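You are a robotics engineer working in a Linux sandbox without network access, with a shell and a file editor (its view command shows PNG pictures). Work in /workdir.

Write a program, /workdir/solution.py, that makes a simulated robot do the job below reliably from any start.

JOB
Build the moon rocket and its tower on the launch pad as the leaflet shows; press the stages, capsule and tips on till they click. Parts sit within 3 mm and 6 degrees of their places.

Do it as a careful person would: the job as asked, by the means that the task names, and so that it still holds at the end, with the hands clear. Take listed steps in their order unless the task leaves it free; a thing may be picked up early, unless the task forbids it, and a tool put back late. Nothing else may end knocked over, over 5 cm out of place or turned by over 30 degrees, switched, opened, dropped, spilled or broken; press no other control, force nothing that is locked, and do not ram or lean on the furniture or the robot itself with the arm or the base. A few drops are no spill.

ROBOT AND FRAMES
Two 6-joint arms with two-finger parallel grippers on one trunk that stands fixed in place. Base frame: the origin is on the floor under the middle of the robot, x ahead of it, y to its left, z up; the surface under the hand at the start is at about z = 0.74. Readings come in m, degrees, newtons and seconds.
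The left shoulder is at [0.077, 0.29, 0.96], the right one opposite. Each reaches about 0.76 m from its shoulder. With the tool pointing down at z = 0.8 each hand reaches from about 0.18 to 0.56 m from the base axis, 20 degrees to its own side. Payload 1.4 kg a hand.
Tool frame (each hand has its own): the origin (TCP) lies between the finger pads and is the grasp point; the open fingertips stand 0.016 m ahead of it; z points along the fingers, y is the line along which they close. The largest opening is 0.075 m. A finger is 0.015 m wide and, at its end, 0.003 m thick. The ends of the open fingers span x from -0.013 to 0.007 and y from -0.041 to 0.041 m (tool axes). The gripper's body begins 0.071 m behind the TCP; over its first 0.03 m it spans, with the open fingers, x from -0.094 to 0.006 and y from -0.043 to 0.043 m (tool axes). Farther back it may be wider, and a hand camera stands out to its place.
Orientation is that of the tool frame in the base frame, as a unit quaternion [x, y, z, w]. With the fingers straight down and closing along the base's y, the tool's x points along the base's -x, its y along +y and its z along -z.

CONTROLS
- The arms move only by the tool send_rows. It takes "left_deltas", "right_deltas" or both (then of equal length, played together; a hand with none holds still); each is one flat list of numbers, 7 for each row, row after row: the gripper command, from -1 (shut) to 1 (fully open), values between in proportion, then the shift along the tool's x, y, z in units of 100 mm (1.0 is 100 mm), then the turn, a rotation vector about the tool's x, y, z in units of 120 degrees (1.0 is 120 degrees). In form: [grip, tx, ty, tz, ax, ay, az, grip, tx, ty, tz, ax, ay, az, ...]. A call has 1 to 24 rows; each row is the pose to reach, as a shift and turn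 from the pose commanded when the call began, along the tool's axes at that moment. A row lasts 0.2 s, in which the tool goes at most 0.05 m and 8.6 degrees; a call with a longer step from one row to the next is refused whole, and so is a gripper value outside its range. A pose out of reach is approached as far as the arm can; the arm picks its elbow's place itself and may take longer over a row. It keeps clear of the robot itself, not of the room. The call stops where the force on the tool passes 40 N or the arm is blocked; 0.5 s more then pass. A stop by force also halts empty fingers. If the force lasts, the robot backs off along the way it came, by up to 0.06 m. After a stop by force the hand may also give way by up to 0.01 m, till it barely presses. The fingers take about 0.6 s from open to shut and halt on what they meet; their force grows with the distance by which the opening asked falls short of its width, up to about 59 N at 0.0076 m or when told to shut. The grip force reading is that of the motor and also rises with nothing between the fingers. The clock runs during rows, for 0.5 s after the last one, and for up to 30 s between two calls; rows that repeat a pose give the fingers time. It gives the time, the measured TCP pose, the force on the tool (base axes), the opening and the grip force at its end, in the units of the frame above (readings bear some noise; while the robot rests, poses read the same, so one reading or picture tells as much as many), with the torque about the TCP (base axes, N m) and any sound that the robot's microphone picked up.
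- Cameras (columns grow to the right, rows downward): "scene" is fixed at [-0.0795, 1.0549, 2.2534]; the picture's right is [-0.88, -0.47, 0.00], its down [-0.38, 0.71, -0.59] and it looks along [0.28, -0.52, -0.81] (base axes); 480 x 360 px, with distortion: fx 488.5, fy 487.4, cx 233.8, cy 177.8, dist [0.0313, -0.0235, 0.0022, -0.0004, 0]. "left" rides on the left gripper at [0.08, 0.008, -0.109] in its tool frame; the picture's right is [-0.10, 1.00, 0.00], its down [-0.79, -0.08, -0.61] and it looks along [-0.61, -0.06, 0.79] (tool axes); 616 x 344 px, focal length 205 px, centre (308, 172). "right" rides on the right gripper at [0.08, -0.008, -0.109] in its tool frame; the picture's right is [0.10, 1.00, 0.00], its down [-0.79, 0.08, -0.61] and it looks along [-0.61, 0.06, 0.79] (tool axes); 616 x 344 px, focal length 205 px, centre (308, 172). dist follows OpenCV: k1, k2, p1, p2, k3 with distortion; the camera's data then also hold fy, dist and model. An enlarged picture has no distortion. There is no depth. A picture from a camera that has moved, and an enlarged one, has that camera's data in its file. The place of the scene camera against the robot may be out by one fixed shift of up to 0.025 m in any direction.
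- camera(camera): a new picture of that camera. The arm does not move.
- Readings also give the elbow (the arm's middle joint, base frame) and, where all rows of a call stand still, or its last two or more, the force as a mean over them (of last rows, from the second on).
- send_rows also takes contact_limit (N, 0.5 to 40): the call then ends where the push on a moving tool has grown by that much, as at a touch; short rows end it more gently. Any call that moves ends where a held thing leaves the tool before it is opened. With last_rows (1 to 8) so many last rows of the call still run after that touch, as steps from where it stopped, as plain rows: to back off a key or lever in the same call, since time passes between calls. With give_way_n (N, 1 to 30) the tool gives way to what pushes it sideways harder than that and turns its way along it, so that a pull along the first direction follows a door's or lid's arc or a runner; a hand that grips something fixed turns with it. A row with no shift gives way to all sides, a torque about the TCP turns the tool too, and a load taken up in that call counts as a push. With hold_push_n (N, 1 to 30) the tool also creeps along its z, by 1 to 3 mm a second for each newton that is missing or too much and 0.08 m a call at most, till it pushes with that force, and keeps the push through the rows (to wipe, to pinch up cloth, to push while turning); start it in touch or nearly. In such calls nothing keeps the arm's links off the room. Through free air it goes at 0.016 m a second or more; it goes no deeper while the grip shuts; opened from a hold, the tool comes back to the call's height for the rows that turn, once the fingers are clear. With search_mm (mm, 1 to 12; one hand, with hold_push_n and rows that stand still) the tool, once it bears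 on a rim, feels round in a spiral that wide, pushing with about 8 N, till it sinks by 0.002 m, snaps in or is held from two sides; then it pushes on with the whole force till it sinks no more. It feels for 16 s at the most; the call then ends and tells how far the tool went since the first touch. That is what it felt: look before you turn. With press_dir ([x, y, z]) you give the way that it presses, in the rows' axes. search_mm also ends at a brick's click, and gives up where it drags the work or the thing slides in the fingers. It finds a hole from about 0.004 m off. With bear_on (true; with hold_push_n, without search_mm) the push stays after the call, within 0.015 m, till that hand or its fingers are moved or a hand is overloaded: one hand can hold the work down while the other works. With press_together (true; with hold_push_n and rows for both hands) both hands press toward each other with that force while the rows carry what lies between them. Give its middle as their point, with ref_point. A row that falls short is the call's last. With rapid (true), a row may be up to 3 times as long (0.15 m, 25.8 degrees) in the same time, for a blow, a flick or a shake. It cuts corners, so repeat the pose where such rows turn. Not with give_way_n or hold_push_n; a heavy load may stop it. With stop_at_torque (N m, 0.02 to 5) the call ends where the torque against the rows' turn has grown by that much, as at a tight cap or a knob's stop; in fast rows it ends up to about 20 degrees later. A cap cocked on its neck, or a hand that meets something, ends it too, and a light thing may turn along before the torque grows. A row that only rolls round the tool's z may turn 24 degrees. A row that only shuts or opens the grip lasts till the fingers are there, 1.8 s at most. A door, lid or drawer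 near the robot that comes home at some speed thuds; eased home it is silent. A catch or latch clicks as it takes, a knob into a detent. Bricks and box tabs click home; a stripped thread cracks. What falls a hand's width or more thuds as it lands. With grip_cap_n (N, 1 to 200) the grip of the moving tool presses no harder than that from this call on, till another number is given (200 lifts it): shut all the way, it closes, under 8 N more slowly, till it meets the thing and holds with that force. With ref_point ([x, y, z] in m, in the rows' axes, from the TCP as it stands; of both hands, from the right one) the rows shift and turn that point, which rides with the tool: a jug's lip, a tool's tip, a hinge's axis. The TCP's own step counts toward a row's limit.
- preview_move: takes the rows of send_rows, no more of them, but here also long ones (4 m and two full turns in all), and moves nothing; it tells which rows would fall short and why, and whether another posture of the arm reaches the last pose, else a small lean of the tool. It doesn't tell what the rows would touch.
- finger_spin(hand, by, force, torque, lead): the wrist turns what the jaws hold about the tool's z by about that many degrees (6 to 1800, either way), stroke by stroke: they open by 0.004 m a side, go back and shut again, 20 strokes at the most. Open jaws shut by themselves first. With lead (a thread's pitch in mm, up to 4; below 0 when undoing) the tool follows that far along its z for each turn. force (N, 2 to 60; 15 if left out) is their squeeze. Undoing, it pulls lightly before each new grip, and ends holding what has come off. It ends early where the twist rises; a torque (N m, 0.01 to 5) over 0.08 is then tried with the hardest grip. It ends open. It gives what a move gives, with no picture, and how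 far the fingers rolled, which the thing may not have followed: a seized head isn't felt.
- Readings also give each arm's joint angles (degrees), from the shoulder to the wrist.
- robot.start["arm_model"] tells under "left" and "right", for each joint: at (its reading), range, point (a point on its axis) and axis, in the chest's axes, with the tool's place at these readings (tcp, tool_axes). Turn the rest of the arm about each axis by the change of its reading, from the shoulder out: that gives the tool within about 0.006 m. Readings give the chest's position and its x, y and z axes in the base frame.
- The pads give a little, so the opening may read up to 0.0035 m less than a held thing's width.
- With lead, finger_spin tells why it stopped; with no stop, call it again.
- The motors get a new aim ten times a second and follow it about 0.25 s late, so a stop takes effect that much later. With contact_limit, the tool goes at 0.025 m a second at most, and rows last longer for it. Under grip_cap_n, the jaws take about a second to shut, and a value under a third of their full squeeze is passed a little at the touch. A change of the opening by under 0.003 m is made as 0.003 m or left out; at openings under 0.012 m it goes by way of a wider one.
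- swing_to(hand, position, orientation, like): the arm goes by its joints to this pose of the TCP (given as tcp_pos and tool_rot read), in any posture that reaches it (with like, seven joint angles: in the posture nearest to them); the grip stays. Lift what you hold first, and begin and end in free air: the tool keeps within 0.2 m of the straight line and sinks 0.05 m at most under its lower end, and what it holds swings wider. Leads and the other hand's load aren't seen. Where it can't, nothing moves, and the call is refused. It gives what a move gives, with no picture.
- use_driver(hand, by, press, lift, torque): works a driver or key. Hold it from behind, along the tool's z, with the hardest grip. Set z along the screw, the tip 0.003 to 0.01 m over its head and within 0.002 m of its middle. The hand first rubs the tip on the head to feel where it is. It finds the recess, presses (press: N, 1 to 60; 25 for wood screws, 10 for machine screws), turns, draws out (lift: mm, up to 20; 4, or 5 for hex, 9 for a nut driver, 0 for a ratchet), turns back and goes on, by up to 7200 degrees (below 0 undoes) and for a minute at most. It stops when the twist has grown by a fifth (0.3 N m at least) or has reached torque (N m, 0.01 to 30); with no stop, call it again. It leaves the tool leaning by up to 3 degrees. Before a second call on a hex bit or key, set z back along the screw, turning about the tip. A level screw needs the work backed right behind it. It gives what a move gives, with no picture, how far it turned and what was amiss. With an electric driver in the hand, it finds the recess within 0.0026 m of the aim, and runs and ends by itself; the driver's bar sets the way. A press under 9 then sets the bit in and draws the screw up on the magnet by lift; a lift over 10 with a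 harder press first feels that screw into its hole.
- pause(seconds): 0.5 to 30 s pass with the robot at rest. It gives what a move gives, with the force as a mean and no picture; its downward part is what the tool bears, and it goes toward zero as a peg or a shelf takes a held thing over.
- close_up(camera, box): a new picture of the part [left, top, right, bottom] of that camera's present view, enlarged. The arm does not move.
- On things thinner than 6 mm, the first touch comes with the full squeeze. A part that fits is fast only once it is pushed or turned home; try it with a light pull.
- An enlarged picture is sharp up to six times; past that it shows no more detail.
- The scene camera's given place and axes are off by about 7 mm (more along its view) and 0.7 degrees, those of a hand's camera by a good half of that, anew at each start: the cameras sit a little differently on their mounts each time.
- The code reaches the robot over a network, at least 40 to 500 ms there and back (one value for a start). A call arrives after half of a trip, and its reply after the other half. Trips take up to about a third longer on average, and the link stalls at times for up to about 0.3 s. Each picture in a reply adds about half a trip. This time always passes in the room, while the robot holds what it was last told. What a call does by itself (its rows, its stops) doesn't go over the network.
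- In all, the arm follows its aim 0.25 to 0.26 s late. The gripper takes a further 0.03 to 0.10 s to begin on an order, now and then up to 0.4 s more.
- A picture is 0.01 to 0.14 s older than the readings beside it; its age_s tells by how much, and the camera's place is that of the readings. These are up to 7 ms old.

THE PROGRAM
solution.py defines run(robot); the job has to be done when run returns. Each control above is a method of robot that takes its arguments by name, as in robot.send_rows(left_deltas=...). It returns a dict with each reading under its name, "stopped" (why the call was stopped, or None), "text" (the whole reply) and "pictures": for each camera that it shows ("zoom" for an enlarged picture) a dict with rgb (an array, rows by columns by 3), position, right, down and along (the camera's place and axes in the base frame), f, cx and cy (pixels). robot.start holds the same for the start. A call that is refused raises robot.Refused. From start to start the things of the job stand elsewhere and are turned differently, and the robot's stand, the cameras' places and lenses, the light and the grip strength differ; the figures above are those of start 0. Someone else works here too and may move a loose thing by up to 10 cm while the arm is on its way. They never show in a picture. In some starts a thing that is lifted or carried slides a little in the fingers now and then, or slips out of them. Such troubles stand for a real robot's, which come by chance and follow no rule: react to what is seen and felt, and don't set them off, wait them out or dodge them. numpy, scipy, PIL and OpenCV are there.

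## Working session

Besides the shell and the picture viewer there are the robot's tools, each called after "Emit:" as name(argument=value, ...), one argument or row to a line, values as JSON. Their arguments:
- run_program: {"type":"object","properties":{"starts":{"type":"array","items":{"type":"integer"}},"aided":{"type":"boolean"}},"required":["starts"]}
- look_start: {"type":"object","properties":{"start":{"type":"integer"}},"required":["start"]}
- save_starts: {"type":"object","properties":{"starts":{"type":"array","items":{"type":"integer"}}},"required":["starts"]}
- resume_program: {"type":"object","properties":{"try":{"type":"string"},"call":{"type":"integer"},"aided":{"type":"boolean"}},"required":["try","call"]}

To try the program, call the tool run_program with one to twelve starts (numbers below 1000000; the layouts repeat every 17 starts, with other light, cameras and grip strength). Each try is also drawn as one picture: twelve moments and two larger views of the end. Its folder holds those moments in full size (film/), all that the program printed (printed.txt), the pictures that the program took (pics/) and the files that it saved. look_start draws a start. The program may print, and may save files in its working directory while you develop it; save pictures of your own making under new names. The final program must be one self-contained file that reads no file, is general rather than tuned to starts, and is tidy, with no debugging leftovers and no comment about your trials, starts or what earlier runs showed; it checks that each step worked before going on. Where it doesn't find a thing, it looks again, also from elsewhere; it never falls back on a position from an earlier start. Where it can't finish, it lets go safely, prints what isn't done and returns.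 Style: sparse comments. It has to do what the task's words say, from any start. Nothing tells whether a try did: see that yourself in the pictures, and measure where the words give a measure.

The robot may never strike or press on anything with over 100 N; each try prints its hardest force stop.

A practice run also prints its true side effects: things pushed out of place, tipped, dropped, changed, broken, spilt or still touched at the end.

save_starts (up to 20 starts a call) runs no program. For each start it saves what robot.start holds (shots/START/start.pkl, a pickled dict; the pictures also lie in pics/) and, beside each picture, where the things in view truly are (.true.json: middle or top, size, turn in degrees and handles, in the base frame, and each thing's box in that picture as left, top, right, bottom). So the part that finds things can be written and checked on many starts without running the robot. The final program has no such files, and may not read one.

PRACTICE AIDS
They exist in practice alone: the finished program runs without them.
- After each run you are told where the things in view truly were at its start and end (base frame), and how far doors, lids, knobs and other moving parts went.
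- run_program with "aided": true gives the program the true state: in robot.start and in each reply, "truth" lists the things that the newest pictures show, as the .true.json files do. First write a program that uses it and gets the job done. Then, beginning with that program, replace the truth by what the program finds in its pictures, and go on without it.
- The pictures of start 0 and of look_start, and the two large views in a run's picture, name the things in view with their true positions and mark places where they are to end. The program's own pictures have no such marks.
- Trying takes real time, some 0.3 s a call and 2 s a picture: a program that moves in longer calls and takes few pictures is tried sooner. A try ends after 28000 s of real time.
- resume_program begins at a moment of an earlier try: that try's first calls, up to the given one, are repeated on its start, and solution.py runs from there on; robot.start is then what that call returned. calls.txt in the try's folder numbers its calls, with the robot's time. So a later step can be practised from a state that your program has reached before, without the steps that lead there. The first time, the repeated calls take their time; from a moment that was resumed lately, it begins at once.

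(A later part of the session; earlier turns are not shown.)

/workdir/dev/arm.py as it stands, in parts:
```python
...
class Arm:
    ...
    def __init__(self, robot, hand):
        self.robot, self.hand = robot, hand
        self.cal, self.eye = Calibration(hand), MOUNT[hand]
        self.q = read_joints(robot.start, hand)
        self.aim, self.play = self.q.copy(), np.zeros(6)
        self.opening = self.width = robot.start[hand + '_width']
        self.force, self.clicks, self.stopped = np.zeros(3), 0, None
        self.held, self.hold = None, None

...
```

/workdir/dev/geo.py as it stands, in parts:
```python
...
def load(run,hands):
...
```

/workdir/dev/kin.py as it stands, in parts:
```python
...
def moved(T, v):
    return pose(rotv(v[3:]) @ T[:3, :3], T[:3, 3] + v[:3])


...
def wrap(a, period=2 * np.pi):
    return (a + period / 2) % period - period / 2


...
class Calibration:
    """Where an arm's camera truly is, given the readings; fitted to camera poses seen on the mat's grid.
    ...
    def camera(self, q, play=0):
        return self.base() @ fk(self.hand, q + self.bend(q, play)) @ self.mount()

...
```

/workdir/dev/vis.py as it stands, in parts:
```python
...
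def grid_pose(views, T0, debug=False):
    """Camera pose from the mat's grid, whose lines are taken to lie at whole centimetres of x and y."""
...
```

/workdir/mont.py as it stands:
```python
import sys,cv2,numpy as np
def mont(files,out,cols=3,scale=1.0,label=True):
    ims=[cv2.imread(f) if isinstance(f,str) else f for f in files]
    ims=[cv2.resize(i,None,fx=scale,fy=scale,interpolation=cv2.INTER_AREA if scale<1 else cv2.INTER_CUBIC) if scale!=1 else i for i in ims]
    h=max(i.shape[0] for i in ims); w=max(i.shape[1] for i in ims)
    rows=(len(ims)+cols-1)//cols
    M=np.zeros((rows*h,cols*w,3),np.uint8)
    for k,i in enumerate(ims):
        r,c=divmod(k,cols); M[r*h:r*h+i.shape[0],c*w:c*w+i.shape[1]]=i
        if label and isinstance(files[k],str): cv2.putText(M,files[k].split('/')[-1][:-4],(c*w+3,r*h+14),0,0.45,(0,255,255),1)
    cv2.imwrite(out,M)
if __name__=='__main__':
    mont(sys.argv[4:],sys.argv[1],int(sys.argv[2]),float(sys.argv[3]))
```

Emit:
run_program(
  starts=[17,18,19,20,21,22,23,24,25],
)

```text
start 17: the program ran to its end; ended at 84 s after 56 calls; force stops 0; side effects: none; picture: runs/012_start17/film.png
truly, at the start (base frame, m): launch pad middle [0.565, 0.186, 0.764], turned 5.0 degrees; tail unit middle [0.343, 0.381, 0.772], turned -170.0 degrees; tail fin middle [0.406, 0.377, 0.775], turned -88.0 degrees; short booster pair middle [0.386, 0.156, 0.816], turned -35.0 degrees; tail fin middle [0.404, 0.452, 0.775], turned -87.0 degrees; short booster pair middle [0.598, 0.411, 0.816], turned -99.0 degrees; booster yoke middle [0.372, -0.157, 0.755], turned -66.0 degrees; launch tower middle [0.609, -0.052, 0.833], turned -88.0 degrees; first stage middle [0.36, 0.505, 0.77], turned -134.0 degrees; red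 booster tip middle [0.34, -0.307, 0.751], turned -85.0 degrees; red booster tip middle [0.642, -0.12, 0.759], turned -95.0 degrees; red booster tip middle [0.659, 0.011, 0.759], turned -23.0 degrees; red booster tip middle [0.457, -0.273, 0.759], turned 168.0 degrees; second stage middle [0.657, -0.186, 0.768], turned -68.0 degrees; crew capsule middle [0.52, -0.119, 0.765], turned 49.0 degrees; nose spike middle [0.521, -0.032, 0.755], turned -18.0 degrees
truly, at the end (base frame, m): launch pad middle [0.565, 0.186, 0.764], turned 5.0 degrees; tail unit middle [0.343, 0.381, 0.772], turned -170.0 degrees; tail fin middle [0.406, 0.377, 0.775], turned -88.0 degrees; short booster pair middle [0.386, 0.156, 0.816], turned -35.0 degrees; tail fin middle [0.404, 0.452, 0.775], turned -87.0 degrees; short booster pair middle [0.598, 0.411, 0.816], turned -99.0 degrees; booster yoke middle [0.372, -0.157, 0.755], turned -66.0 degrees; launch tower middle [0.609, -0.052, 0.833], turned -88.0 degrees; first stage middle [0.36, 0.505, 0.77], turned -134.0 degrees; red booster tip middle [0.34, -0.307, 0.751], turned -85.0 degrees; red booster tip middle [0.642, -0.12, 0.759], turned -95.0 degrees; red booster tip middle [0.659, 0.011, 0.759], turned -23.0 degrees; red booster tip middle [0.457, -0.273, 0.759], turned 168.0 degrees; second stage middle [0.657, -0.186, 0.768], turned -68.0 degrees; crew capsule middle [0.52, -0.119, 0.765], turned 49.0 degrees; nose spike middle [0.521, -0.032, 0.755], turned -18.0 degrees

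start 18: the program ran to its end; ended at 57 s after 56 calls; force stops 0; side effects: none; picture: runs/012_start18/film.png
truly, at the start (base frame, m): launch pad middle [0.422, 0.15, 0.764], turned -90.0 degrees; tail unit middle [0.308, 0.283, 0.772], turned -93.0 degrees; tail fin middle [0.322, 0.41, 0.775], turned -90.0 degrees; short booster pair middle [0.399, 0.34, 0.816], turned 21.0 degrees; tail fin middle [0.322, 0.485, 0.775], turned -90.0 degrees; short booster pair middle [0.494, 0.415, 0.816], turned -11.0 degrees; booster yoke middle [0.275, 0.059, 0.755], turned 142.0 degrees; launch tower middle [0.512, -0.025, 0.833], turned -90.0 degrees; first stage middle [0.404, 0.459, 0.77], turned -170.0 degrees; red booster tip middle [0.535, 0.029, 0.759], turned -7.0 degrees; red booster tip middle [0.462, -0.108, 0.759], turned 141.0 degrees; red booster tip middle [0.528, 0.127, 0.759], turned -120.0 degrees; red booster tip middle [0.275, -0.105, 0.759], turned 153.0 degrees; second stage middle [0.511, -0.233, 0.768], turned -35.0 degrees; crew capsule middle [0.262, 0.166, 0.765], turned -108.0 degrees; nose spike middle [0.324, -0.085, 0.755], turned -27.0 degrees
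truly, at the end (base frame, m): launch pad middle [0.422, 0.15, 0.764], turned -90.0 degrees; tail unit middle [0.308, 0.283, 0.772], turned -93.0 degrees; tail fin middle [0.322, 0.41, 0.775], turned -90.0 degrees; short booster pair middle [0.399, 0.34, 0.816], turned 21.0 degrees; tail fin middle [0.322, 0.485, 0.775], turned -90.0 degrees; short booster pair middle [0.494, 0.415, 0.816], turned -11.0 degrees; booster yoke middle [0.275, 0.059, 0.755], turned 142.0 degrees; launch tower middle [0.512, -0.025, 0.833], turned -90.0 degrees; first stage middle [0.404, 0.459, 0.77], turned -170.0 degrees; red booster tip middle [0.535, 0.029, 0.759], turned -7.0 degrees; red booster tip middle [0.462, -0.108, 0.759], turned 141.0 degrees; red booster tip middle [0.528, 0.127, 0.759], turned -120.0 degrees; red booster tip middle [0.275, -0.105, 0.759], turned 153.0 degrees; second stage middle [0.511, -0.233, 0.768], turned -35.0 degrees; crew capsule middle [0.262, 0.166, 0.765], turned -108.0 degrees; nose spike middle [0.324, -0.085, 0.755], turned -27.0 degrees

start 19: the program ran to its end; ended at 58 s after 56 calls; force stops 0; side effects: none; picture: runs/012_start19/film.png
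truly, at the start (base frame, m): launch pad middle [0.48, 0.104, 0.764], turned -90.0 degrees; tail unit middle [0.364, 0.014, 0.772], turned 73.0 degrees; tail fin middle [0.379, 0.363, 0.775], turned -90.0 degrees; short booster pair middle [0.317, 0.294, 0.816], turned -52.0 degrees; tail fin middle [0.379, 0.438, 0.775], turned -90.0 degrees; short booster pair middle [0.596, 0.469, 0.816], turned 175.0 degrees; booster yoke middle [0.347, -0.302, 0.754], turned -45.0 degrees; launch tower middle [0.57, -0.071, 0.833], turned -90.0 degrees; first stage middle [0.379, 0.494, 0.77], turned 56.0 degrees; red booster tip middle [0.279, -0.045, 0.751], turned 144.0 degrees; red booster tip middle [0.437, -0.028, 0.759], turned 114.0 degrees; red booster tip middle [0.457, -0.155, 0.759], turned -95.0 degrees; red booster tip middle [0.569, -0.169, 0.759], turned -38.0 degrees; second stage middle [0.601, 0.124, 0.768], turned 31.0 degrees; crew capsule middle [0.362, -0.184, 0.765], turned -149.0 degrees; nose spike middle [0.455, -0.074, 0.755], turned 2.0 degrees
truly, at the end (base frame, m): launch pad middle [0.48, 0.104, 0.764], turned -90.0 degrees; tail unit middle [0.364, 0.014, 0.772], turned 73.0 degrees; tail fin middle [0.379, 0.363, 0.775], turned -90.0 degrees; short booster pair middle [0.317, 0.294, 0.816], turned -52.0 degrees; tail fin middle [0.379, 0.438, 0.775], turned -90.0 degrees; short booster pair middle [0.596, 0.469, 0.816], turned 175.0 degrees; booster yoke middle [0.347, -0.302, 0.754], turned -45.0 degrees; launch tower middle [0.57, -0.071, 0.833], turned -90.0 degrees; first stage middle [0.379, 0.494, 0.77], turned 56.0 degrees; red booster tip middle [0.279, -0.045, 0.751], turned 144.0 degrees; red booster tip middle [0.437, -0.028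, 0.759], turned 114.0 degrees; red booster tip middle [0.457, -0.155, 0.759], turned -95.0 degrees; red booster tip middle [0.569, -0.169, 0.759], turned -38.0 degrees; second stage middle [0.601, 0.124, 0.768], turned 31.0 degrees; crew capsule middle [0.362, -0.184, 0.765], turned -149.0 degrees; nose spike middle [0.455, -0.074, 0.755], turned 2.0 degrees

start 20: the program ran to its end; ended at 59 s after 56 calls; force stops 0; side effects: none; picture: runs/012_start20/film.png
truly, at the start (base frame, m): launch pad middle [0.48, 0.071, 0.764], turned 171.0 degrees; tail unit middle [0.317, 0.29, 0.772], turned -132.0 degrees; tail fin middle [0.376, 0.36, 0.775], turned -90.0 degrees; short booster pair middle [0.542, 0.237, 0.816], turned 95.0 degrees; tail fin middle [0.376, 0.435, 0.775], turned -90.0 degrees; short booster pair middle [0.328, 0.493, 0.816], turned -160.0 degrees; booster yoke middle [0.294, 0.005, 0.753], turned -107.0 degrees; launch tower middle [0.565, -0.075, 0.833], turned -90.0 degrees; first stage middle [0.558, 0.478, 0.77], turned -41.0 degrees; red booster tip middle [0.391, -0.065, 0.759], turned -128.0 degrees; red booster tip middle [0.455, -0.099, 0.759], turned 142.0 degrees; red booster tip middle [0.414, -0.154, 0.759], turned -127.0 degrees; red booster tip middle [0.576, -0.289, 0.759], turned -8.0 degrees; second stage middle [0.292, 0.179, 0.763], turned 137.0 degrees; crew capsule middle [0.492, -0.282, 0.765], turned -164.0 degrees; nose spike middle [0.354, -0.084, 0.755], turned 145.0 degrees
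truly, at the end (base frame, m): launch pad middle [0.48, 0.071, 0.764], turned 171.0 degrees; tail unit middle [0.317, 0.29, 0.772], turned -132.0 degrees; tail fin middle [0.376, 0.36, 0.775], turned -90.0 degrees; short booster pair middle [0.542, 0.237, 0.816], turned 95.0 degrees; tail fin middle [0.376, 0.435, 0.775], turned -90.0 degrees; short booster pair middle [0.328, 0.493, 0.816], turned -160.0 degrees; booster yoke middle [0.294, 0.005, 0.753], turned -107.0 degrees; launch tower middle [0.565, -0.075, 0.833], turned -90.0 degrees; first stage middle [0.558, 0.478, 0.77], turned -41.0 degrees; red booster tip middle [0.391, -0.065, 0.759], turned -128.0 degrees; red booster tip middle [0.455, -0.099, 0.759], turned 142.0 degrees; red booster tip middle [0.414, -0.154, 0.759], turned -127.0 degrees; red booster tip middle [0.576, -0.289, 0.759], turned -8.0 degrees; second stage middle [0.292, 0.179, 0.763], turned 137.0 degrees; crew capsule middle [0.492, -0.282, 0.765], turned -164.0 degrees; nose spike middle [0.354, -0.084, 0.755], turned 145.0 degrees

start 21: the program crashed; ended at 0 s after 1 calls; force stops 0; side effects: none; picture: runs/012_start21/film.png
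truly, at the start (base frame, m): launch pad middle [0.412, 0.013, 0.764], turned -12.0 degrees; tail unit middle [0.594, 0.13, 0.772], turned 108.0 degrees; tail fin middle [0.376, 0.251, 0.775], turned -90.0 degrees; short booster pair middle [0.321, 0.2, 0.816], turned 174.0 degrees; tail fin middle [0.376, 0.326, 0.775], turned -90.0 degrees; short booster pair middle [0.596, 0.272, 0.816], turned 177.0 degrees; booster yoke middle [0.315, -0.165, 0.755], turned 128.0 degrees; launch tower middle [0.569, -0.183, 0.833], turned -90.0 degrees; first stage middle [0.473, 0.342, 0.77], turned 157.0 degrees; red booster tip middle [0.454, -0.224, 0.759], turned -50.0 degrees; red booster tip middle [0.421, -0.406, 0.759], turned -43.0 degrees; red booster tip middle [0.621, -0.296, 0.759], turned 38.0 degrees; red booster tip middle [0.356, -0.399, 0.759], turned 172.0 degrees; second stage middle [0.586, 0.009, 0.768], turned -66.0 degrees; crew capsule middle [0.293, -0.408, 0.761], turned 125.0 degrees; nose spike middle [0.322, -0.356, 0.755], turned 169.0 degrees
truly, at the end (base frame, m): launch pad middle [0.412, 0.013, 0.764], turned -12.0 degrees; tail unit middle [0.594, 0.13, 0.772], turned 108.0 degrees; tail fin middle [0.376, 0.251, 0.775], turned -90.0 degrees; short booster pair middle [0.321, 0.2, 0.816], turned 174.0 degrees; tail fin middle [0.376, 0.326, 0.775], turned -90.0 degrees; short booster pair middle [0.596, 0.272, 0.816], turned 177.0 degrees; booster yoke middle [0.315, -0.165, 0.755], turned 128.0 degrees; launch tower middle [0.569, -0.183, 0.833], turned -90.0 degrees; first stage middle [0.473, 0.342, 0.77], turned 157.0 degrees; red booster tip middle [0.454, -0.224, 0.759], turned -50.0 degrees; red booster tip middle [0.421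, -0.406, 0.759], turned -43.0 degrees; red booster tip middle [0.621, -0.296, 0.759], turned 38.0 degrees; red booster tip middle [0.356, -0.399, 0.759], turned 172.0 degrees; second stage middle [0.586, 0.009, 0.768], turned -66.0 degrees; crew capsule middle [0.293, -0.408, 0.761], turned 125.0 degrees; nose spike middle [0.322, -0.356, 0.755], turned 169.0 degrees
Traceback (most recent call last):
  File "solution.py", line 9, in run
    A['right'].follow([PARK['right']])
    ~~~~~~~~~~~~~~~~~^^^^^^^^^^^^^^^^^
  File "/workdir/dev/arm.py", line 72, in follow
    return self.send(self.spaced(aims), opening, **options)
           ~~~~~~~~~^^^^^^^^^^^^^^^^^^^^^^^^^^^^^^^^^^^^^^^
  File "/workdir/dev/arm.py", line 46, in send
    reply = self.robot.send_rows(**{self.hand + '_deltas': rows.ravel().tolist()}, **options)
Refused: 1.0026666666666668 is not a number from -1 to 1

start 22: the program crashed; ended at 0 s after 1 calls; force stops 0; side effects: none; picture: runs/012_start22/film.png
truly, at the start (base frame, m): launch pad middle [0.503, 0.145, 0.764], turned 165.0 degrees; tail unit middle [0.298, 0.219, 0.772], turned 88.0 degrees; tail fin middle [0.353, 0.42, 0.775], turned -89.0 degrees; short booster pair middle [0.365, 0.322, 0.816], turned -68.0 degrees; tail fin middle [0.352, 0.495, 0.775], turned -89.0 degrees; short booster pair middle [0.444, 0.416, 0.816], turned -134.0 degrees; booster yoke middle [0.332, -0.011, 0.755], turned -3.0 degrees; launch tower middle [0.552, -0.011, 0.833], turned -89.0 degrees; first stage middle [0.435, 0.545, 0.77], turned -179.0 degrees; red booster tip middle [0.275, -0.193, 0.751], turned -134.0 degrees; red booster tip middle [0.594, -0.145, 0.759], turned -138.0 degrees; red booster tip middle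 [0.538, -0.262, 0.751], turned -148.0 degrees; red booster tip middle [0.578, -0.205, 0.759], turned 149.0 degrees; second stage middle [0.519, -0.07, 0.768], turned -47.0 degrees; crew capsule middle [0.312, 0.102, 0.765], turned 71.0 degrees; nose spike middle [0.327, -0.253, 0.749], turned -3.0 degrees
truly, at the end (base frame, m): launch pad middle [0.503, 0.145, 0.764], turned 165.0 degrees; tail unit middle [0.298, 0.219, 0.772], turned 88.0 degrees; tail fin middle [0.353, 0.42, 0.775], turned -89.0 degrees; short booster pair middle [0.365, 0.322, 0.816], turned -68.0 degrees; tail fin middle [0.352, 0.495, 0.775], turned -89.0 degrees; short booster pair middle [0.444, 0.416, 0.816], turned -134.0 degrees; booster yoke middle [0.332, -0.011, 0.755], turned -3.0 degrees; launch tower middle [0.552, -0.011, 0.833], turned -89.0 degrees; first stage middle [0.435, 0.545, 0.77], turned -179.0 degrees; red booster tip middle [0.275, -0.193, 0.751], turned -134.0 degrees; red booster tip middle [0.594, -0.145, 0.759], turned -138.0 degrees; red booster tip middle [0.538, -0.262, 0.751], turned -148.0 degrees; red booster tip middle [0.578, -0.205, 0.759], turned 149.0 degrees; second stage middle [0.519, -0.07, 0.768], turned -47.0 degrees; crew capsule middle [0.312, 0.102, 0.765], turned 71.0 degrees; nose spike middle [0.327, -0.253, 0.749], turned -3.0 degrees
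Traceback (most recent call last):
  File "solution.py", line 9, in run
    A['right'].follow([PARK['right']])
    ~~~~~~~~~~~~~~~~~^^^^^^^^^^^^^^^^^
  File "/workdir/dev/arm.py", line 72, in follow
    return self.send(self.spaced(aims), opening, **options)
           ~~~~~~~~~^^^^^^^^^^^^^^^^^^^^^^^^^^^^^^^^^^^^^^^
  File "/workdir/dev/arm.py", line 46, in send
    reply = self.robot.send_rows(**{self.hand + '_deltas': rows.ravel().tolist()}, **options)
Refused: 1.0026666666666668 is not a number from -1 to 1

start 23: the program crashed; ended at 0 s after 1 calls; force stops 0; side effects: none; picture: runs/012_start23/film.png
truly, at the start (base frame, m): launch pad middle [0.475, 0.132, 0.764], turned -88.0 degrees; tail unit middle [0.241, 0.536, 0.77], turned 32.0 degrees; tail fin middle [0.322, 0.41, 0.775], turned -90.0 degrees; short booster pair middle [0.265, 0.22, 0.816], turned 168.0 degrees; tail fin middle [0.322, 0.485, 0.775], turned -90.0 degrees; short booster pair middle [0.301, 0.651, 0.752], turned -175.0 degrees; booster yoke middle [0.28, 0.041, 0.755], turned -90.0 degrees; launch tower middle [0.512, -0.025, 0.833], turned -90.0 degrees; first stage middle [0.47, 0.507, 0.77], turned 94.0 degrees; red booster tip middle [0.348, -0.211, 0.759], turned 136.0 degrees; red booster tip middle [0.519, -0.104, 0.759], turned -3.0 degrees; red booster tip middle [0.366, -0.017, 0.759], turned -116.0 degrees; red booster tip middle [0.233, -0.089, 0.751], turned 101.0 degrees; second stage middle [0.311, -0.074, 0.768], turned 148.0 degrees; crew capsule middle [0.237, -0.058, 0.761], turned 90.0 degrees; nose spike middle [0.395, -0.166, 0.755], turned -56.0 degrees
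truly, at the end (base frame, m): launch pad middle [0.475, 0.132, 0.764], turned -88.0 degrees; tail unit middle [0.241, 0.536, 0.77], turned 32.0 degrees; tail fin middle [0.322, 0.41, 0.775], turned -90.0 degrees; short booster pair middle [0.265, 0.22, 0.816], turned 168.0 degrees; tail fin middle [0.322, 0.485, 0.775], turned -90.0 degrees; short booster pair middle [0.301, 0.651, 0.752], turned -175.0 degrees; booster yoke middle [0.28, 0.041, 0.755], turned -90.0 degrees; launch tower middle [0.512, -0.025, 0.833], turned -90.0 degrees; first stage middle [0.47, 0.507, 0.77], turned 94.0 degrees; red booster tip middle [0.348, -0.211, 0.759], turned 136.0 degrees; red booster tip middle [0.519, -0.104, 0.759], turned -3.0 degrees; red booster tip middle [0.366, -0.017, 0.759], turned -116.0 degrees; red booster tip middle [0.233, -0.089, 0.751], turned 101.0 degrees; second stage middle [0.311, -0.074, 0.768], turned 148.0 degrees; crew capsule middle [0.237, -0.058, 0.761], turned 90.0 degrees; nose spike middle [0.395, -0.166, 0.755], turned -56.0 degrees
Traceback (most recent call last):
  File "solution.py", line 9, in run
    A['right'].follow([PARK['right']])
    ~~~~~~~~~~~~~~~~~^^^^^^^^^^^^^^^^^
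  File "/workdir/dev/arm.py", line 72, in follow
    return self.send(self.spaced(aims), opening, **options)
           ~~~~~~~~~^^^^^^^^^^^^^^^^^^^^^^^^^^^^^^^^^^^^^^^
  File "/workdir/dev/arm.py", line 46, in send
    reply = self.robot.send_rows(**{self.hand + '_deltas': rows.ravel().tolist()}, **options)
Refused: 1.0026666666666668 is not a number from -1 to 1

start 24: the program ran to its end; ended at 59 s after 56 calls; force stops 0; side effects: none; picture: runs/012_start24/film.png
truly, at the start (base frame, m): launch pad middle [0.463, 0.173, 0.764], turned -1.0 degrees; tail unit middle [0.351, 0.39, 0.772], turned -4.0 degrees; tail fin middle [0.414, 0.383, 0.775], turned -91.0 degrees; short booster pair middle [0.631, 0.238, 0.816], turned 172.0 degrees; tail fin middle [0.416, 0.458, 0.775], turned -91.0 degrees; short booster pair middle [0.347, 0.62, 0.752], turned 154.0 degrees; booster yoke middle [0.427, -0.086, 0.755], turned 141.0 degrees; launch tower middle [0.595, -0.056, 0.833], turned -91.0 degrees; first stage middle [0.589, 0.394, 0.77], turned 2.0 degrees; red booster tip middle [0.618, -0.25, 0.759], turned 50.0 degrees; red booster tip middle [0.596, -0.186, 0.759], turned -153.0 degrees; red booster tip middle [0.389, 0.045, 0.759], turned -95.0 degrees; red booster tip middle [0.401, -0.172, 0.759], turned -176.0 degrees; second stage middle [0.502, -0.231, 0.768], turned -119.0 degrees; crew capsule middle [0.664, -0.158, 0.762], turned 168.0 degrees; nose spike middle [0.377, -0.232, 0.755], turned 156.0 degrees
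truly, at the end (base frame, m): launch pad middle [0.463, 0.173, 0.764], turned -1.0 degrees; tail unit middle [0.351, 0.39, 0.772], turned -4.0 degrees; tail fin middle [0.414, 0.383, 0.775], turned -91.0 degrees; short booster pair middle [0.631, 0.238, 0.816], turned 172.0 degrees; tail fin middle [0.416, 0.458, 0.775], turned -91.0 degrees; short booster pair middle [0.347, 0.62, 0.752], turned 154.0 degrees; booster yoke middle [0.427, -0.086, 0.755], turned 141.0 degrees; launch tower middle [0.595, -0.056, 0.833], turned -91.0 degrees; first stage middle [0.589, 0.394, 0.77], turned 2.0 degrees; red booster tip middle [0.618, -0.25, 0.759], turned 50.0 degrees; red booster tip middle [0.596, -0.186, 0.759], turned -153.0 degrees; red booster tip middle [0.389, 0.045, 0.759], turned -95.0 degrees; red booster tip middle [0.401, -0.172, 0.759], turned -176.0 degrees; second stage middle [0.502, -0.231, 0.768], turned -119.0 degrees; crew capsule middle [0.664, -0.158, 0.762], turned 168.0 degrees; nose spike middle [0.377, -0.232, 0.755], turned 156.0 degrees

start 25: the program ran to its end; ended at 67 s after 56 calls; force stops 0; side effects: none; picture: runs/012_start25/film.png
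truly, at the start (base frame, m): launch pad middle [0.484, 0.076, 0.764], turned -3.0 degrees; tail unit middle [0.601, 0.202, 0.772], turned -107.0 degrees; tail fin middle [0.372, 0.31, 0.775], turned -90.0 degrees; short booster pair middle [0.331, 0.105, 0.816], turned 34.0 degrees; tail fin middle [0.372, 0.385, 0.775], turned -90.0 degrees; short booster pair middle [0.576, 0.416, 0.816], turned -114.0 degrees; booster yoke middle [0.315, -0.104, 0.755], turned -56.0 degrees; launch tower middle [0.562, -0.125, 0.833], turned -90.0 degrees; first stage middle [0.362, 0.461, 0.768], turned 92.0 degrees; red booster tip middle [0.425, -0.318, 0.759], turned -35.0 degrees; red booster tip middle [0.464, -0.332, 0.759], turned -131.0 degrees; red booster tip middle [0.268, 0.0, 0.751], turned -166.0 degrees; red booster tip middle [0.613, -0.045, 0.759], turned -119.0 degrees; second stage middle [0.335, -0.29, 0.768], turned -78.0 degrees; crew capsule middle [0.559, -0.242, 0.765], turned 42.0 degrees; nose spike middle [0.517, -0.05, 0.755], turned -14.0 degrees
truly, at the end (base frame, m): launch pad middle [0.484, 0.076, 0.764], turned -3.0 degrees; tail unit middle [0.601, 0.202, 0.772], turned -107.0 degrees; tail fin middle [0.372, 0.31, 0.775], turned -90.0 degrees; tail fin middle [0.372, 0.385, 0.775], turned -90.0 degrees; short booster pair middle [0.576, 0.416, 0.816], turned -114.0 degrees; booster yoke middle [0.315, -0.104, 0.755], turned -56.0 degrees; launch tower middle [0.562, -0.125, 0.833], turned -90.0 degrees; first stage middle [0.362, 0.461, 0.768], turned 92.0 degrees; red booster tip middle [0.425, -0.318, 0.759], turned -35.0 degrees; red booster tip middle [0.464, -0.332, 0.759], turned -131.0 degrees; red booster tip middle [0.268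, 0.0, 0.751], turned -166.0 degrees; red booster tip middle [0.613, -0.045, 0.759], turned -119.0 degrees; second stage middle [0.335, -0.29, 0.768], turned -78.0 degrees; crew capsule middle [0.559, -0.242, 0.765], turned 42.0 degrees; nose spike middle [0.517, -0.05, 0.755], turned -14.0 degrees
```

```bash
cd /workdir/dev; sed -i "s/        self.opening = self.width = robot.start\[hand + '_width'\]/        self.opening, self.width = OPEN, robot.start[hand + '_width']/" arm.py; head -c 900 ../runs/012_start17/keys.txt; echo; cat > t2.py <<'E'
from tools import *
from arm import *
import json,warnings
OUT={}
for s in (17,18,19,20,24,25):
    L=pickle.load(open(f'../runs/012_start{s}/log.pkl','rb')); cals={}
    for h in BASE:
        cal=cals[h]=Calibration(h); xs=[x for x in L if x['h']==h]; txt=''
        for rep in range(2):
          for x in xs:
            if 'G' in x: continue
            t0=time.time(); o=grid_pose(x['views'],cal.camera(x['q'],x['play']))
            txt+=' none' if o is None else ' %.2f/%d/%.1f'%(o[1]['share'],o[1]['n'],o[1]['contrast'][0])
            if o and o[1]['share']>0.7:
                T=o[0]; T[0,3]-=0.01*o[1]['phase'][0]; x['G']=T; cal.seen.append((x['q'],x['play'],T,0.05)); cal.fit()
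        E=[]
        for x in xs:
            C=cal.camera(x['q'],x['play'])
            if 'G' in x: e=gap(C,x['G']); e[:2]=wrap(e[:2],0.01); E.append(e); C=moved(C,e)
            for v in x['views']: v.T=C
        print(s,h,txt,'|',(np.abs(E).max(0)*[1e3,1e3,1e3,57,57,57]).round(2),(cal.p[:3]*1000).round(1),deg(cal.p[5]).round(1),'%.2fs'%(time.time()-t0))
    OUT[s]=(L,cals)
pickle.dump(OUT,open('survey.pkl','wb'))
L=OUT[17][0]
mont([np.ascontiguousarray(v.rgb[:,:,::-1]) for i in (0,2,4,6,9) for v in L[i]['views']],'../pics/a.png',4,0.6)
E
python t2.py
```

```text
['stopped', 'text', 'taken', 'pictures']taken
17 left  0.98/6972/5.8 0.92/5052/5.1 0.96/6341/5.4 0.92/4793/6.1 0.35/1604/3.7 0.35/1604/3.7 | [0.2  0.43 0.38 0.03 0.04 0.08] [22.3  4.1 -3.3] -1.5 0.06s
17 right  0.98/6810/3.3 0.97/7123/3.5 0.33/1844/1.1 0.90/5236/3.9 0.96/6141/4.5 0.32/1793/1.0 | [0.14 0.14 0.21 0.04 0.07 0.04] [-6.4 -0.7 -2.5] -2.1 0.06s
18 left  0.97/6354/7.3 0.92/5626/2.9 0.97/6164/5.4 0.95/5524/5.1 0.92/5776/2.8 | [0.21 0.38 0.26 0.01 0.04 0.07] [ 8.4 -3.8 -1.6] -0.2 0.07s
18 right  0.98/7790/3.9 0.98/7829/3.2 0.96/6685/3.4 0.95/7056/3.4 0.97/6599/4.6 | [0.25 0.27 0.15 0.09 0.09 0.1 ] [ 3.5 -2.7 -2.3] -0.2 0.08s
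19 left  0.98/6981/5.6 0.95/5997/4.6 0.98/6638/5.3 0.95/5491/5.3 0.40/1951/2.4 0.40/1951/2.4 | [0.22 0.16 0.23 0.05 0.05 0.11] [-31.7  -2.1   0.1] 0.2 0.06s
19 right  0.97/5984/3.0 0.97/6274/4.5 0.96/5497/3.4 0.93/5278/4.4 0.92/5209/5.8 | [0.16 0.33 0.22 0.08 0.02 0.25] [-0.2 -1.7 -2.1] -0.3 0.08s
20 left  0.97/6393/7.2 0.93/5300/7.2 0.97/6108/7.9 0.94/5036/7.1 0.31/1700/1.0 0.31/1700/1.0 | [0.14 0.09 0.32 0.03 0.04 0.07] [-8.  -0.1 -1.4] 0.6 0.06s
20 right  0.97/6787/3.6 0.96/6201/4.5 0.96/6021/4.3 0.94/6023/4.1 0.96/6019/6.4 | [0.17 0.48 0.16 0.05 0.07 0.07] [-6.4 -0.4 -0.9] 0.0 0.08s
24 left  0.97/6981/5.3 0.93/5148/5.5 0.98/6441/5.4 0.93/5019/4.9 0.42/1982/3.9 0.42/1982/3.9 | [0.07 0.13 0.12 0.03 0.04 0.01] [-26.9  -2.   -4. ] 1.2 0.06s
24 right  0.97/6867/3.5 0.96/7002/3.4 0.94/6075/3.2 0.93/5247/4.0 0.96/6700/4.3 | [0.25 0.32 0.3  0.02 0.06 0.04] [-11.4   3.1  -4.7] 1.7 0.08s
25 left  0.97/6624/6.5 0.93/5546/4.4 0.97/6316/6.3 0.92/4788/5.5 0.33/1667/2.9 0.33/1667/2.9 | [0.12 0.17 0.47 0.03 0.04 0.02] [ 6.2 -0.8 -2.3] -0.2 0.07s
25 right  0.98/7101/4.0 0.97/7312/3.5 0.97/6492/4.1 0.95/6445/4.5 0.97/6854/5.1 | [0.12 0.15 0.21 0.07 0.09 0.05] [-0.3 -1.9 -1.2] -0.3 0.08s
```

View /workdir/pics/a.png

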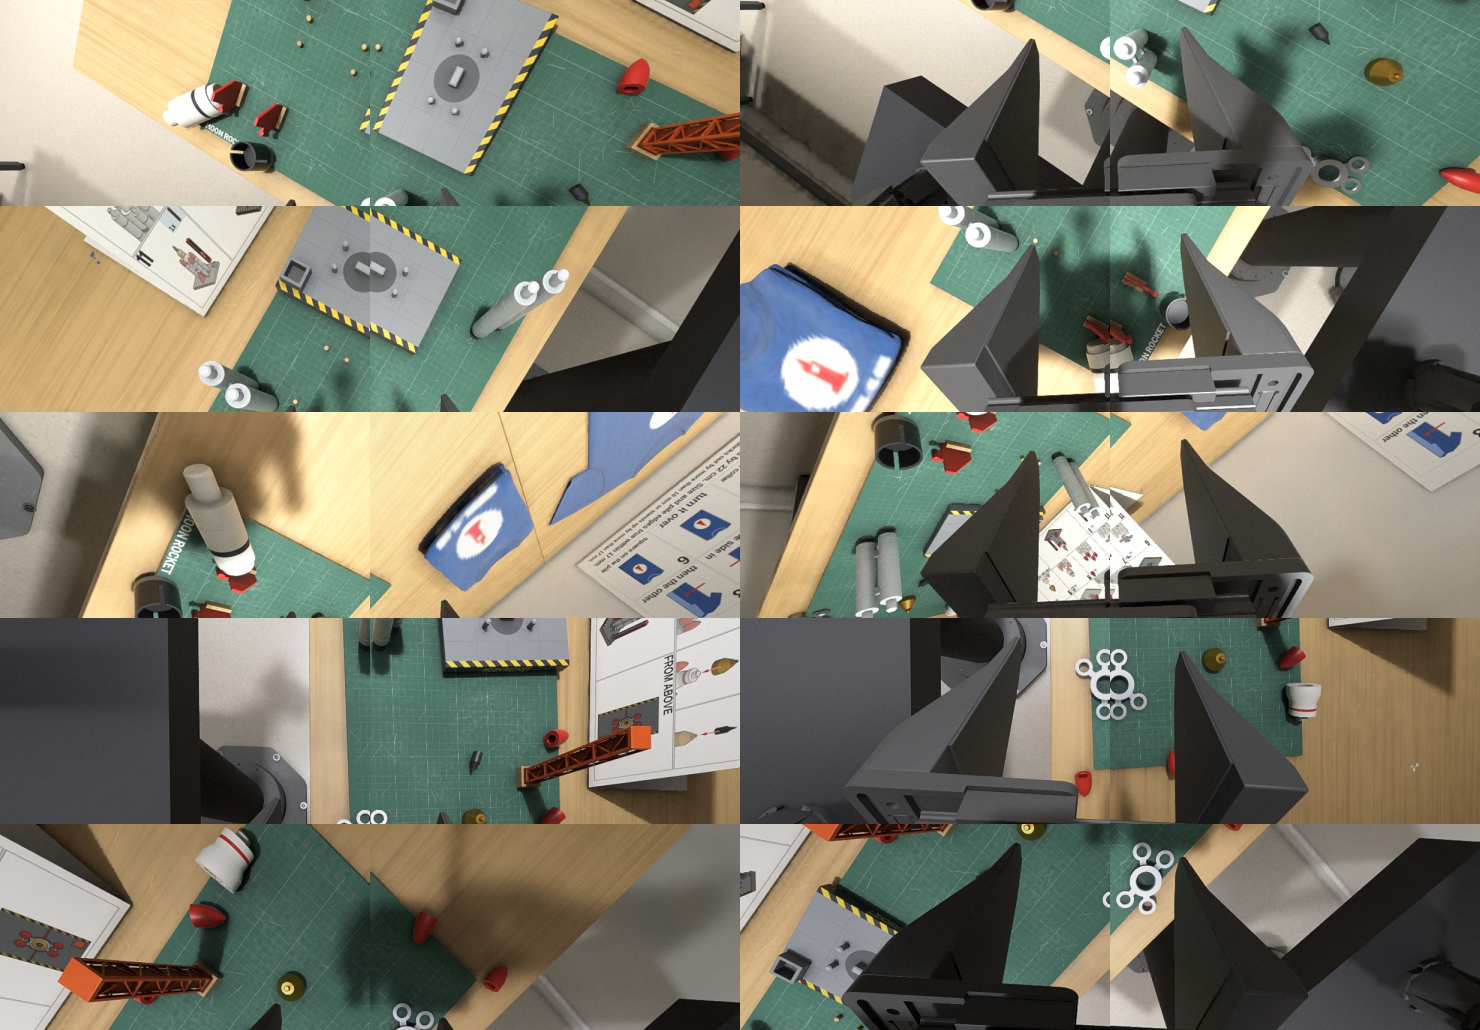

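```bash
cd /workdir; ls -la . dev; wc -l dev/*.py; cat solution.py
```

```text
.:
total 36
drwxr-xr-x  7 agent agent 4096 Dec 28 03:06 .
drwxr-xr-x 22 root  root  4096 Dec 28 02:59 ..
drwxr-xr-x  4 agent agent 4096 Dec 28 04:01 dev
-rw-r--r--  1 agent agent  774 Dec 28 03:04 mont.py
drwxr-xr-x  2 agent agent 4096 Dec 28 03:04 pics
drwxr-xr-x 28 agent agent 4096 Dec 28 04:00 runs
drwxr-xr-x 19 agent agent 4096 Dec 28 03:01 shots
-rw-r--r--  1 agent agent  997 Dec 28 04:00 solution.py
drwxr-xr-x  3 agent agent 4096 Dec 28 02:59 start0

dev:
total 312192
drwxr-xr-x 4 agent agent      4096 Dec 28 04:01 .
drwxr-xr-x 7 agent agent      4096 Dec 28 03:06 ..
drwxr-xr-x 2 agent agent      4096 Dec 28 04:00 __pycache__
-rw-r--r-- 1 agent agent      5995 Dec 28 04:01 arm.py
-rw-r--r-- 1 agent agent      3688 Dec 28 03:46 dims.py
-rw-r--r-- 1 agent agent  34354138 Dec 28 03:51 fing.pkl
-rw-r--r-- 1 agent agent      3316 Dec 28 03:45 fitdims.py
-rw-r--r-- 1 agent agent 132310029 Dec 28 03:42 geo.pkl
-rw-r--r-- 1 agent agent      1353 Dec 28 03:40 geo.py
-rw-r--r-- 1 agent agent    171489 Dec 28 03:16 grid006.pkl
-rw-r--r-- 1 agent agent      8202 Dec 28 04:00 kin.py
drwxr-xr-x 2 agent agent      4096 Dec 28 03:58 old
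-rw-r--r-- 1 agent agent      4041 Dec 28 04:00 parts.py
-rw-r--r-- 1 agent agent      2841 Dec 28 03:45 poses.pkl
-rw-r--r-- 1 agent agent      5596 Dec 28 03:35 rob.py
-rw-r--r-- 1 agent agent     10628 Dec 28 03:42 shapes.py
-rw-r--r-- 1 agent agent 152738231 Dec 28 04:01 survey.pkl
-rw-r--r-- 1 agent agent      1969 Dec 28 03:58 t1.py
-rw-r--r-- 1 agent agent      1238 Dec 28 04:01 t2.py
-rw-r--r-- 1 agent agent      2257 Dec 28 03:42 tools.py
-rw-r--r-- 1 agent agent      6230 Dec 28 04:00 vis.py
  116 dev/arm.py
   73 dev/dims.py
   52 dev/fitdims.py
   27 dev/geo.py
  211 dev/kin.py
  105 dev/parts.py
  101 dev/rob.py
  203 dev/shapes.py
   26 dev/t1.py
   25 dev/t2.py
   34 dev/tools.py
  139 dev/vis.py
 1112 total
import sys,pickle
sys.path.insert(0,'/workdir/dev')
from arm import *
SURVEY={'left':[[-40, 20, 80, 80, -30, 105], [-20, -15, 110, 55, 0, -80], [30, 25, 80, 75, 35, -100], [15, 0, 100, 70, -10, 35], [45, 5, 100, 45, 15, 80]],
 'right':[[45, -5, 115, 20, 10, 100], [5, -5, 115, 60, -35, 100], [10, 5, 95, 75, -15, 10], [15, 20, 75, 80, 10, -30], [35, 30, 70, 80, 25, -95]]}
PARK={'left':rad([50,-20,115,50,0,0]),'right':rad([-12,-25,120,55,0,0])}
def run(robot):
    A={h:Arm(robot,h) for h in BASE}; log=[]
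    A['right'].follow([PARK['right']])
    for h,a in A.items():
        for q in SURVEY[h]:
            a.follow([rad(q)])
            vs=[a.picture((u,v),2.2) for v in (78,200) for u in (173,443)]
            for v in vs: v.near=[]
            log.append(dict(h=h,q=a.q,play=a.play,aim=a.aim,width=a.width,views=vs,stop=a.stopped))
        a.follow([PARK[h]])
    pickle.dump(log,open('log.pkl','wb'))
    r=robot.camera(camera='left'); open('keys.txt','w').write(str(list(r))+r['text'])
```

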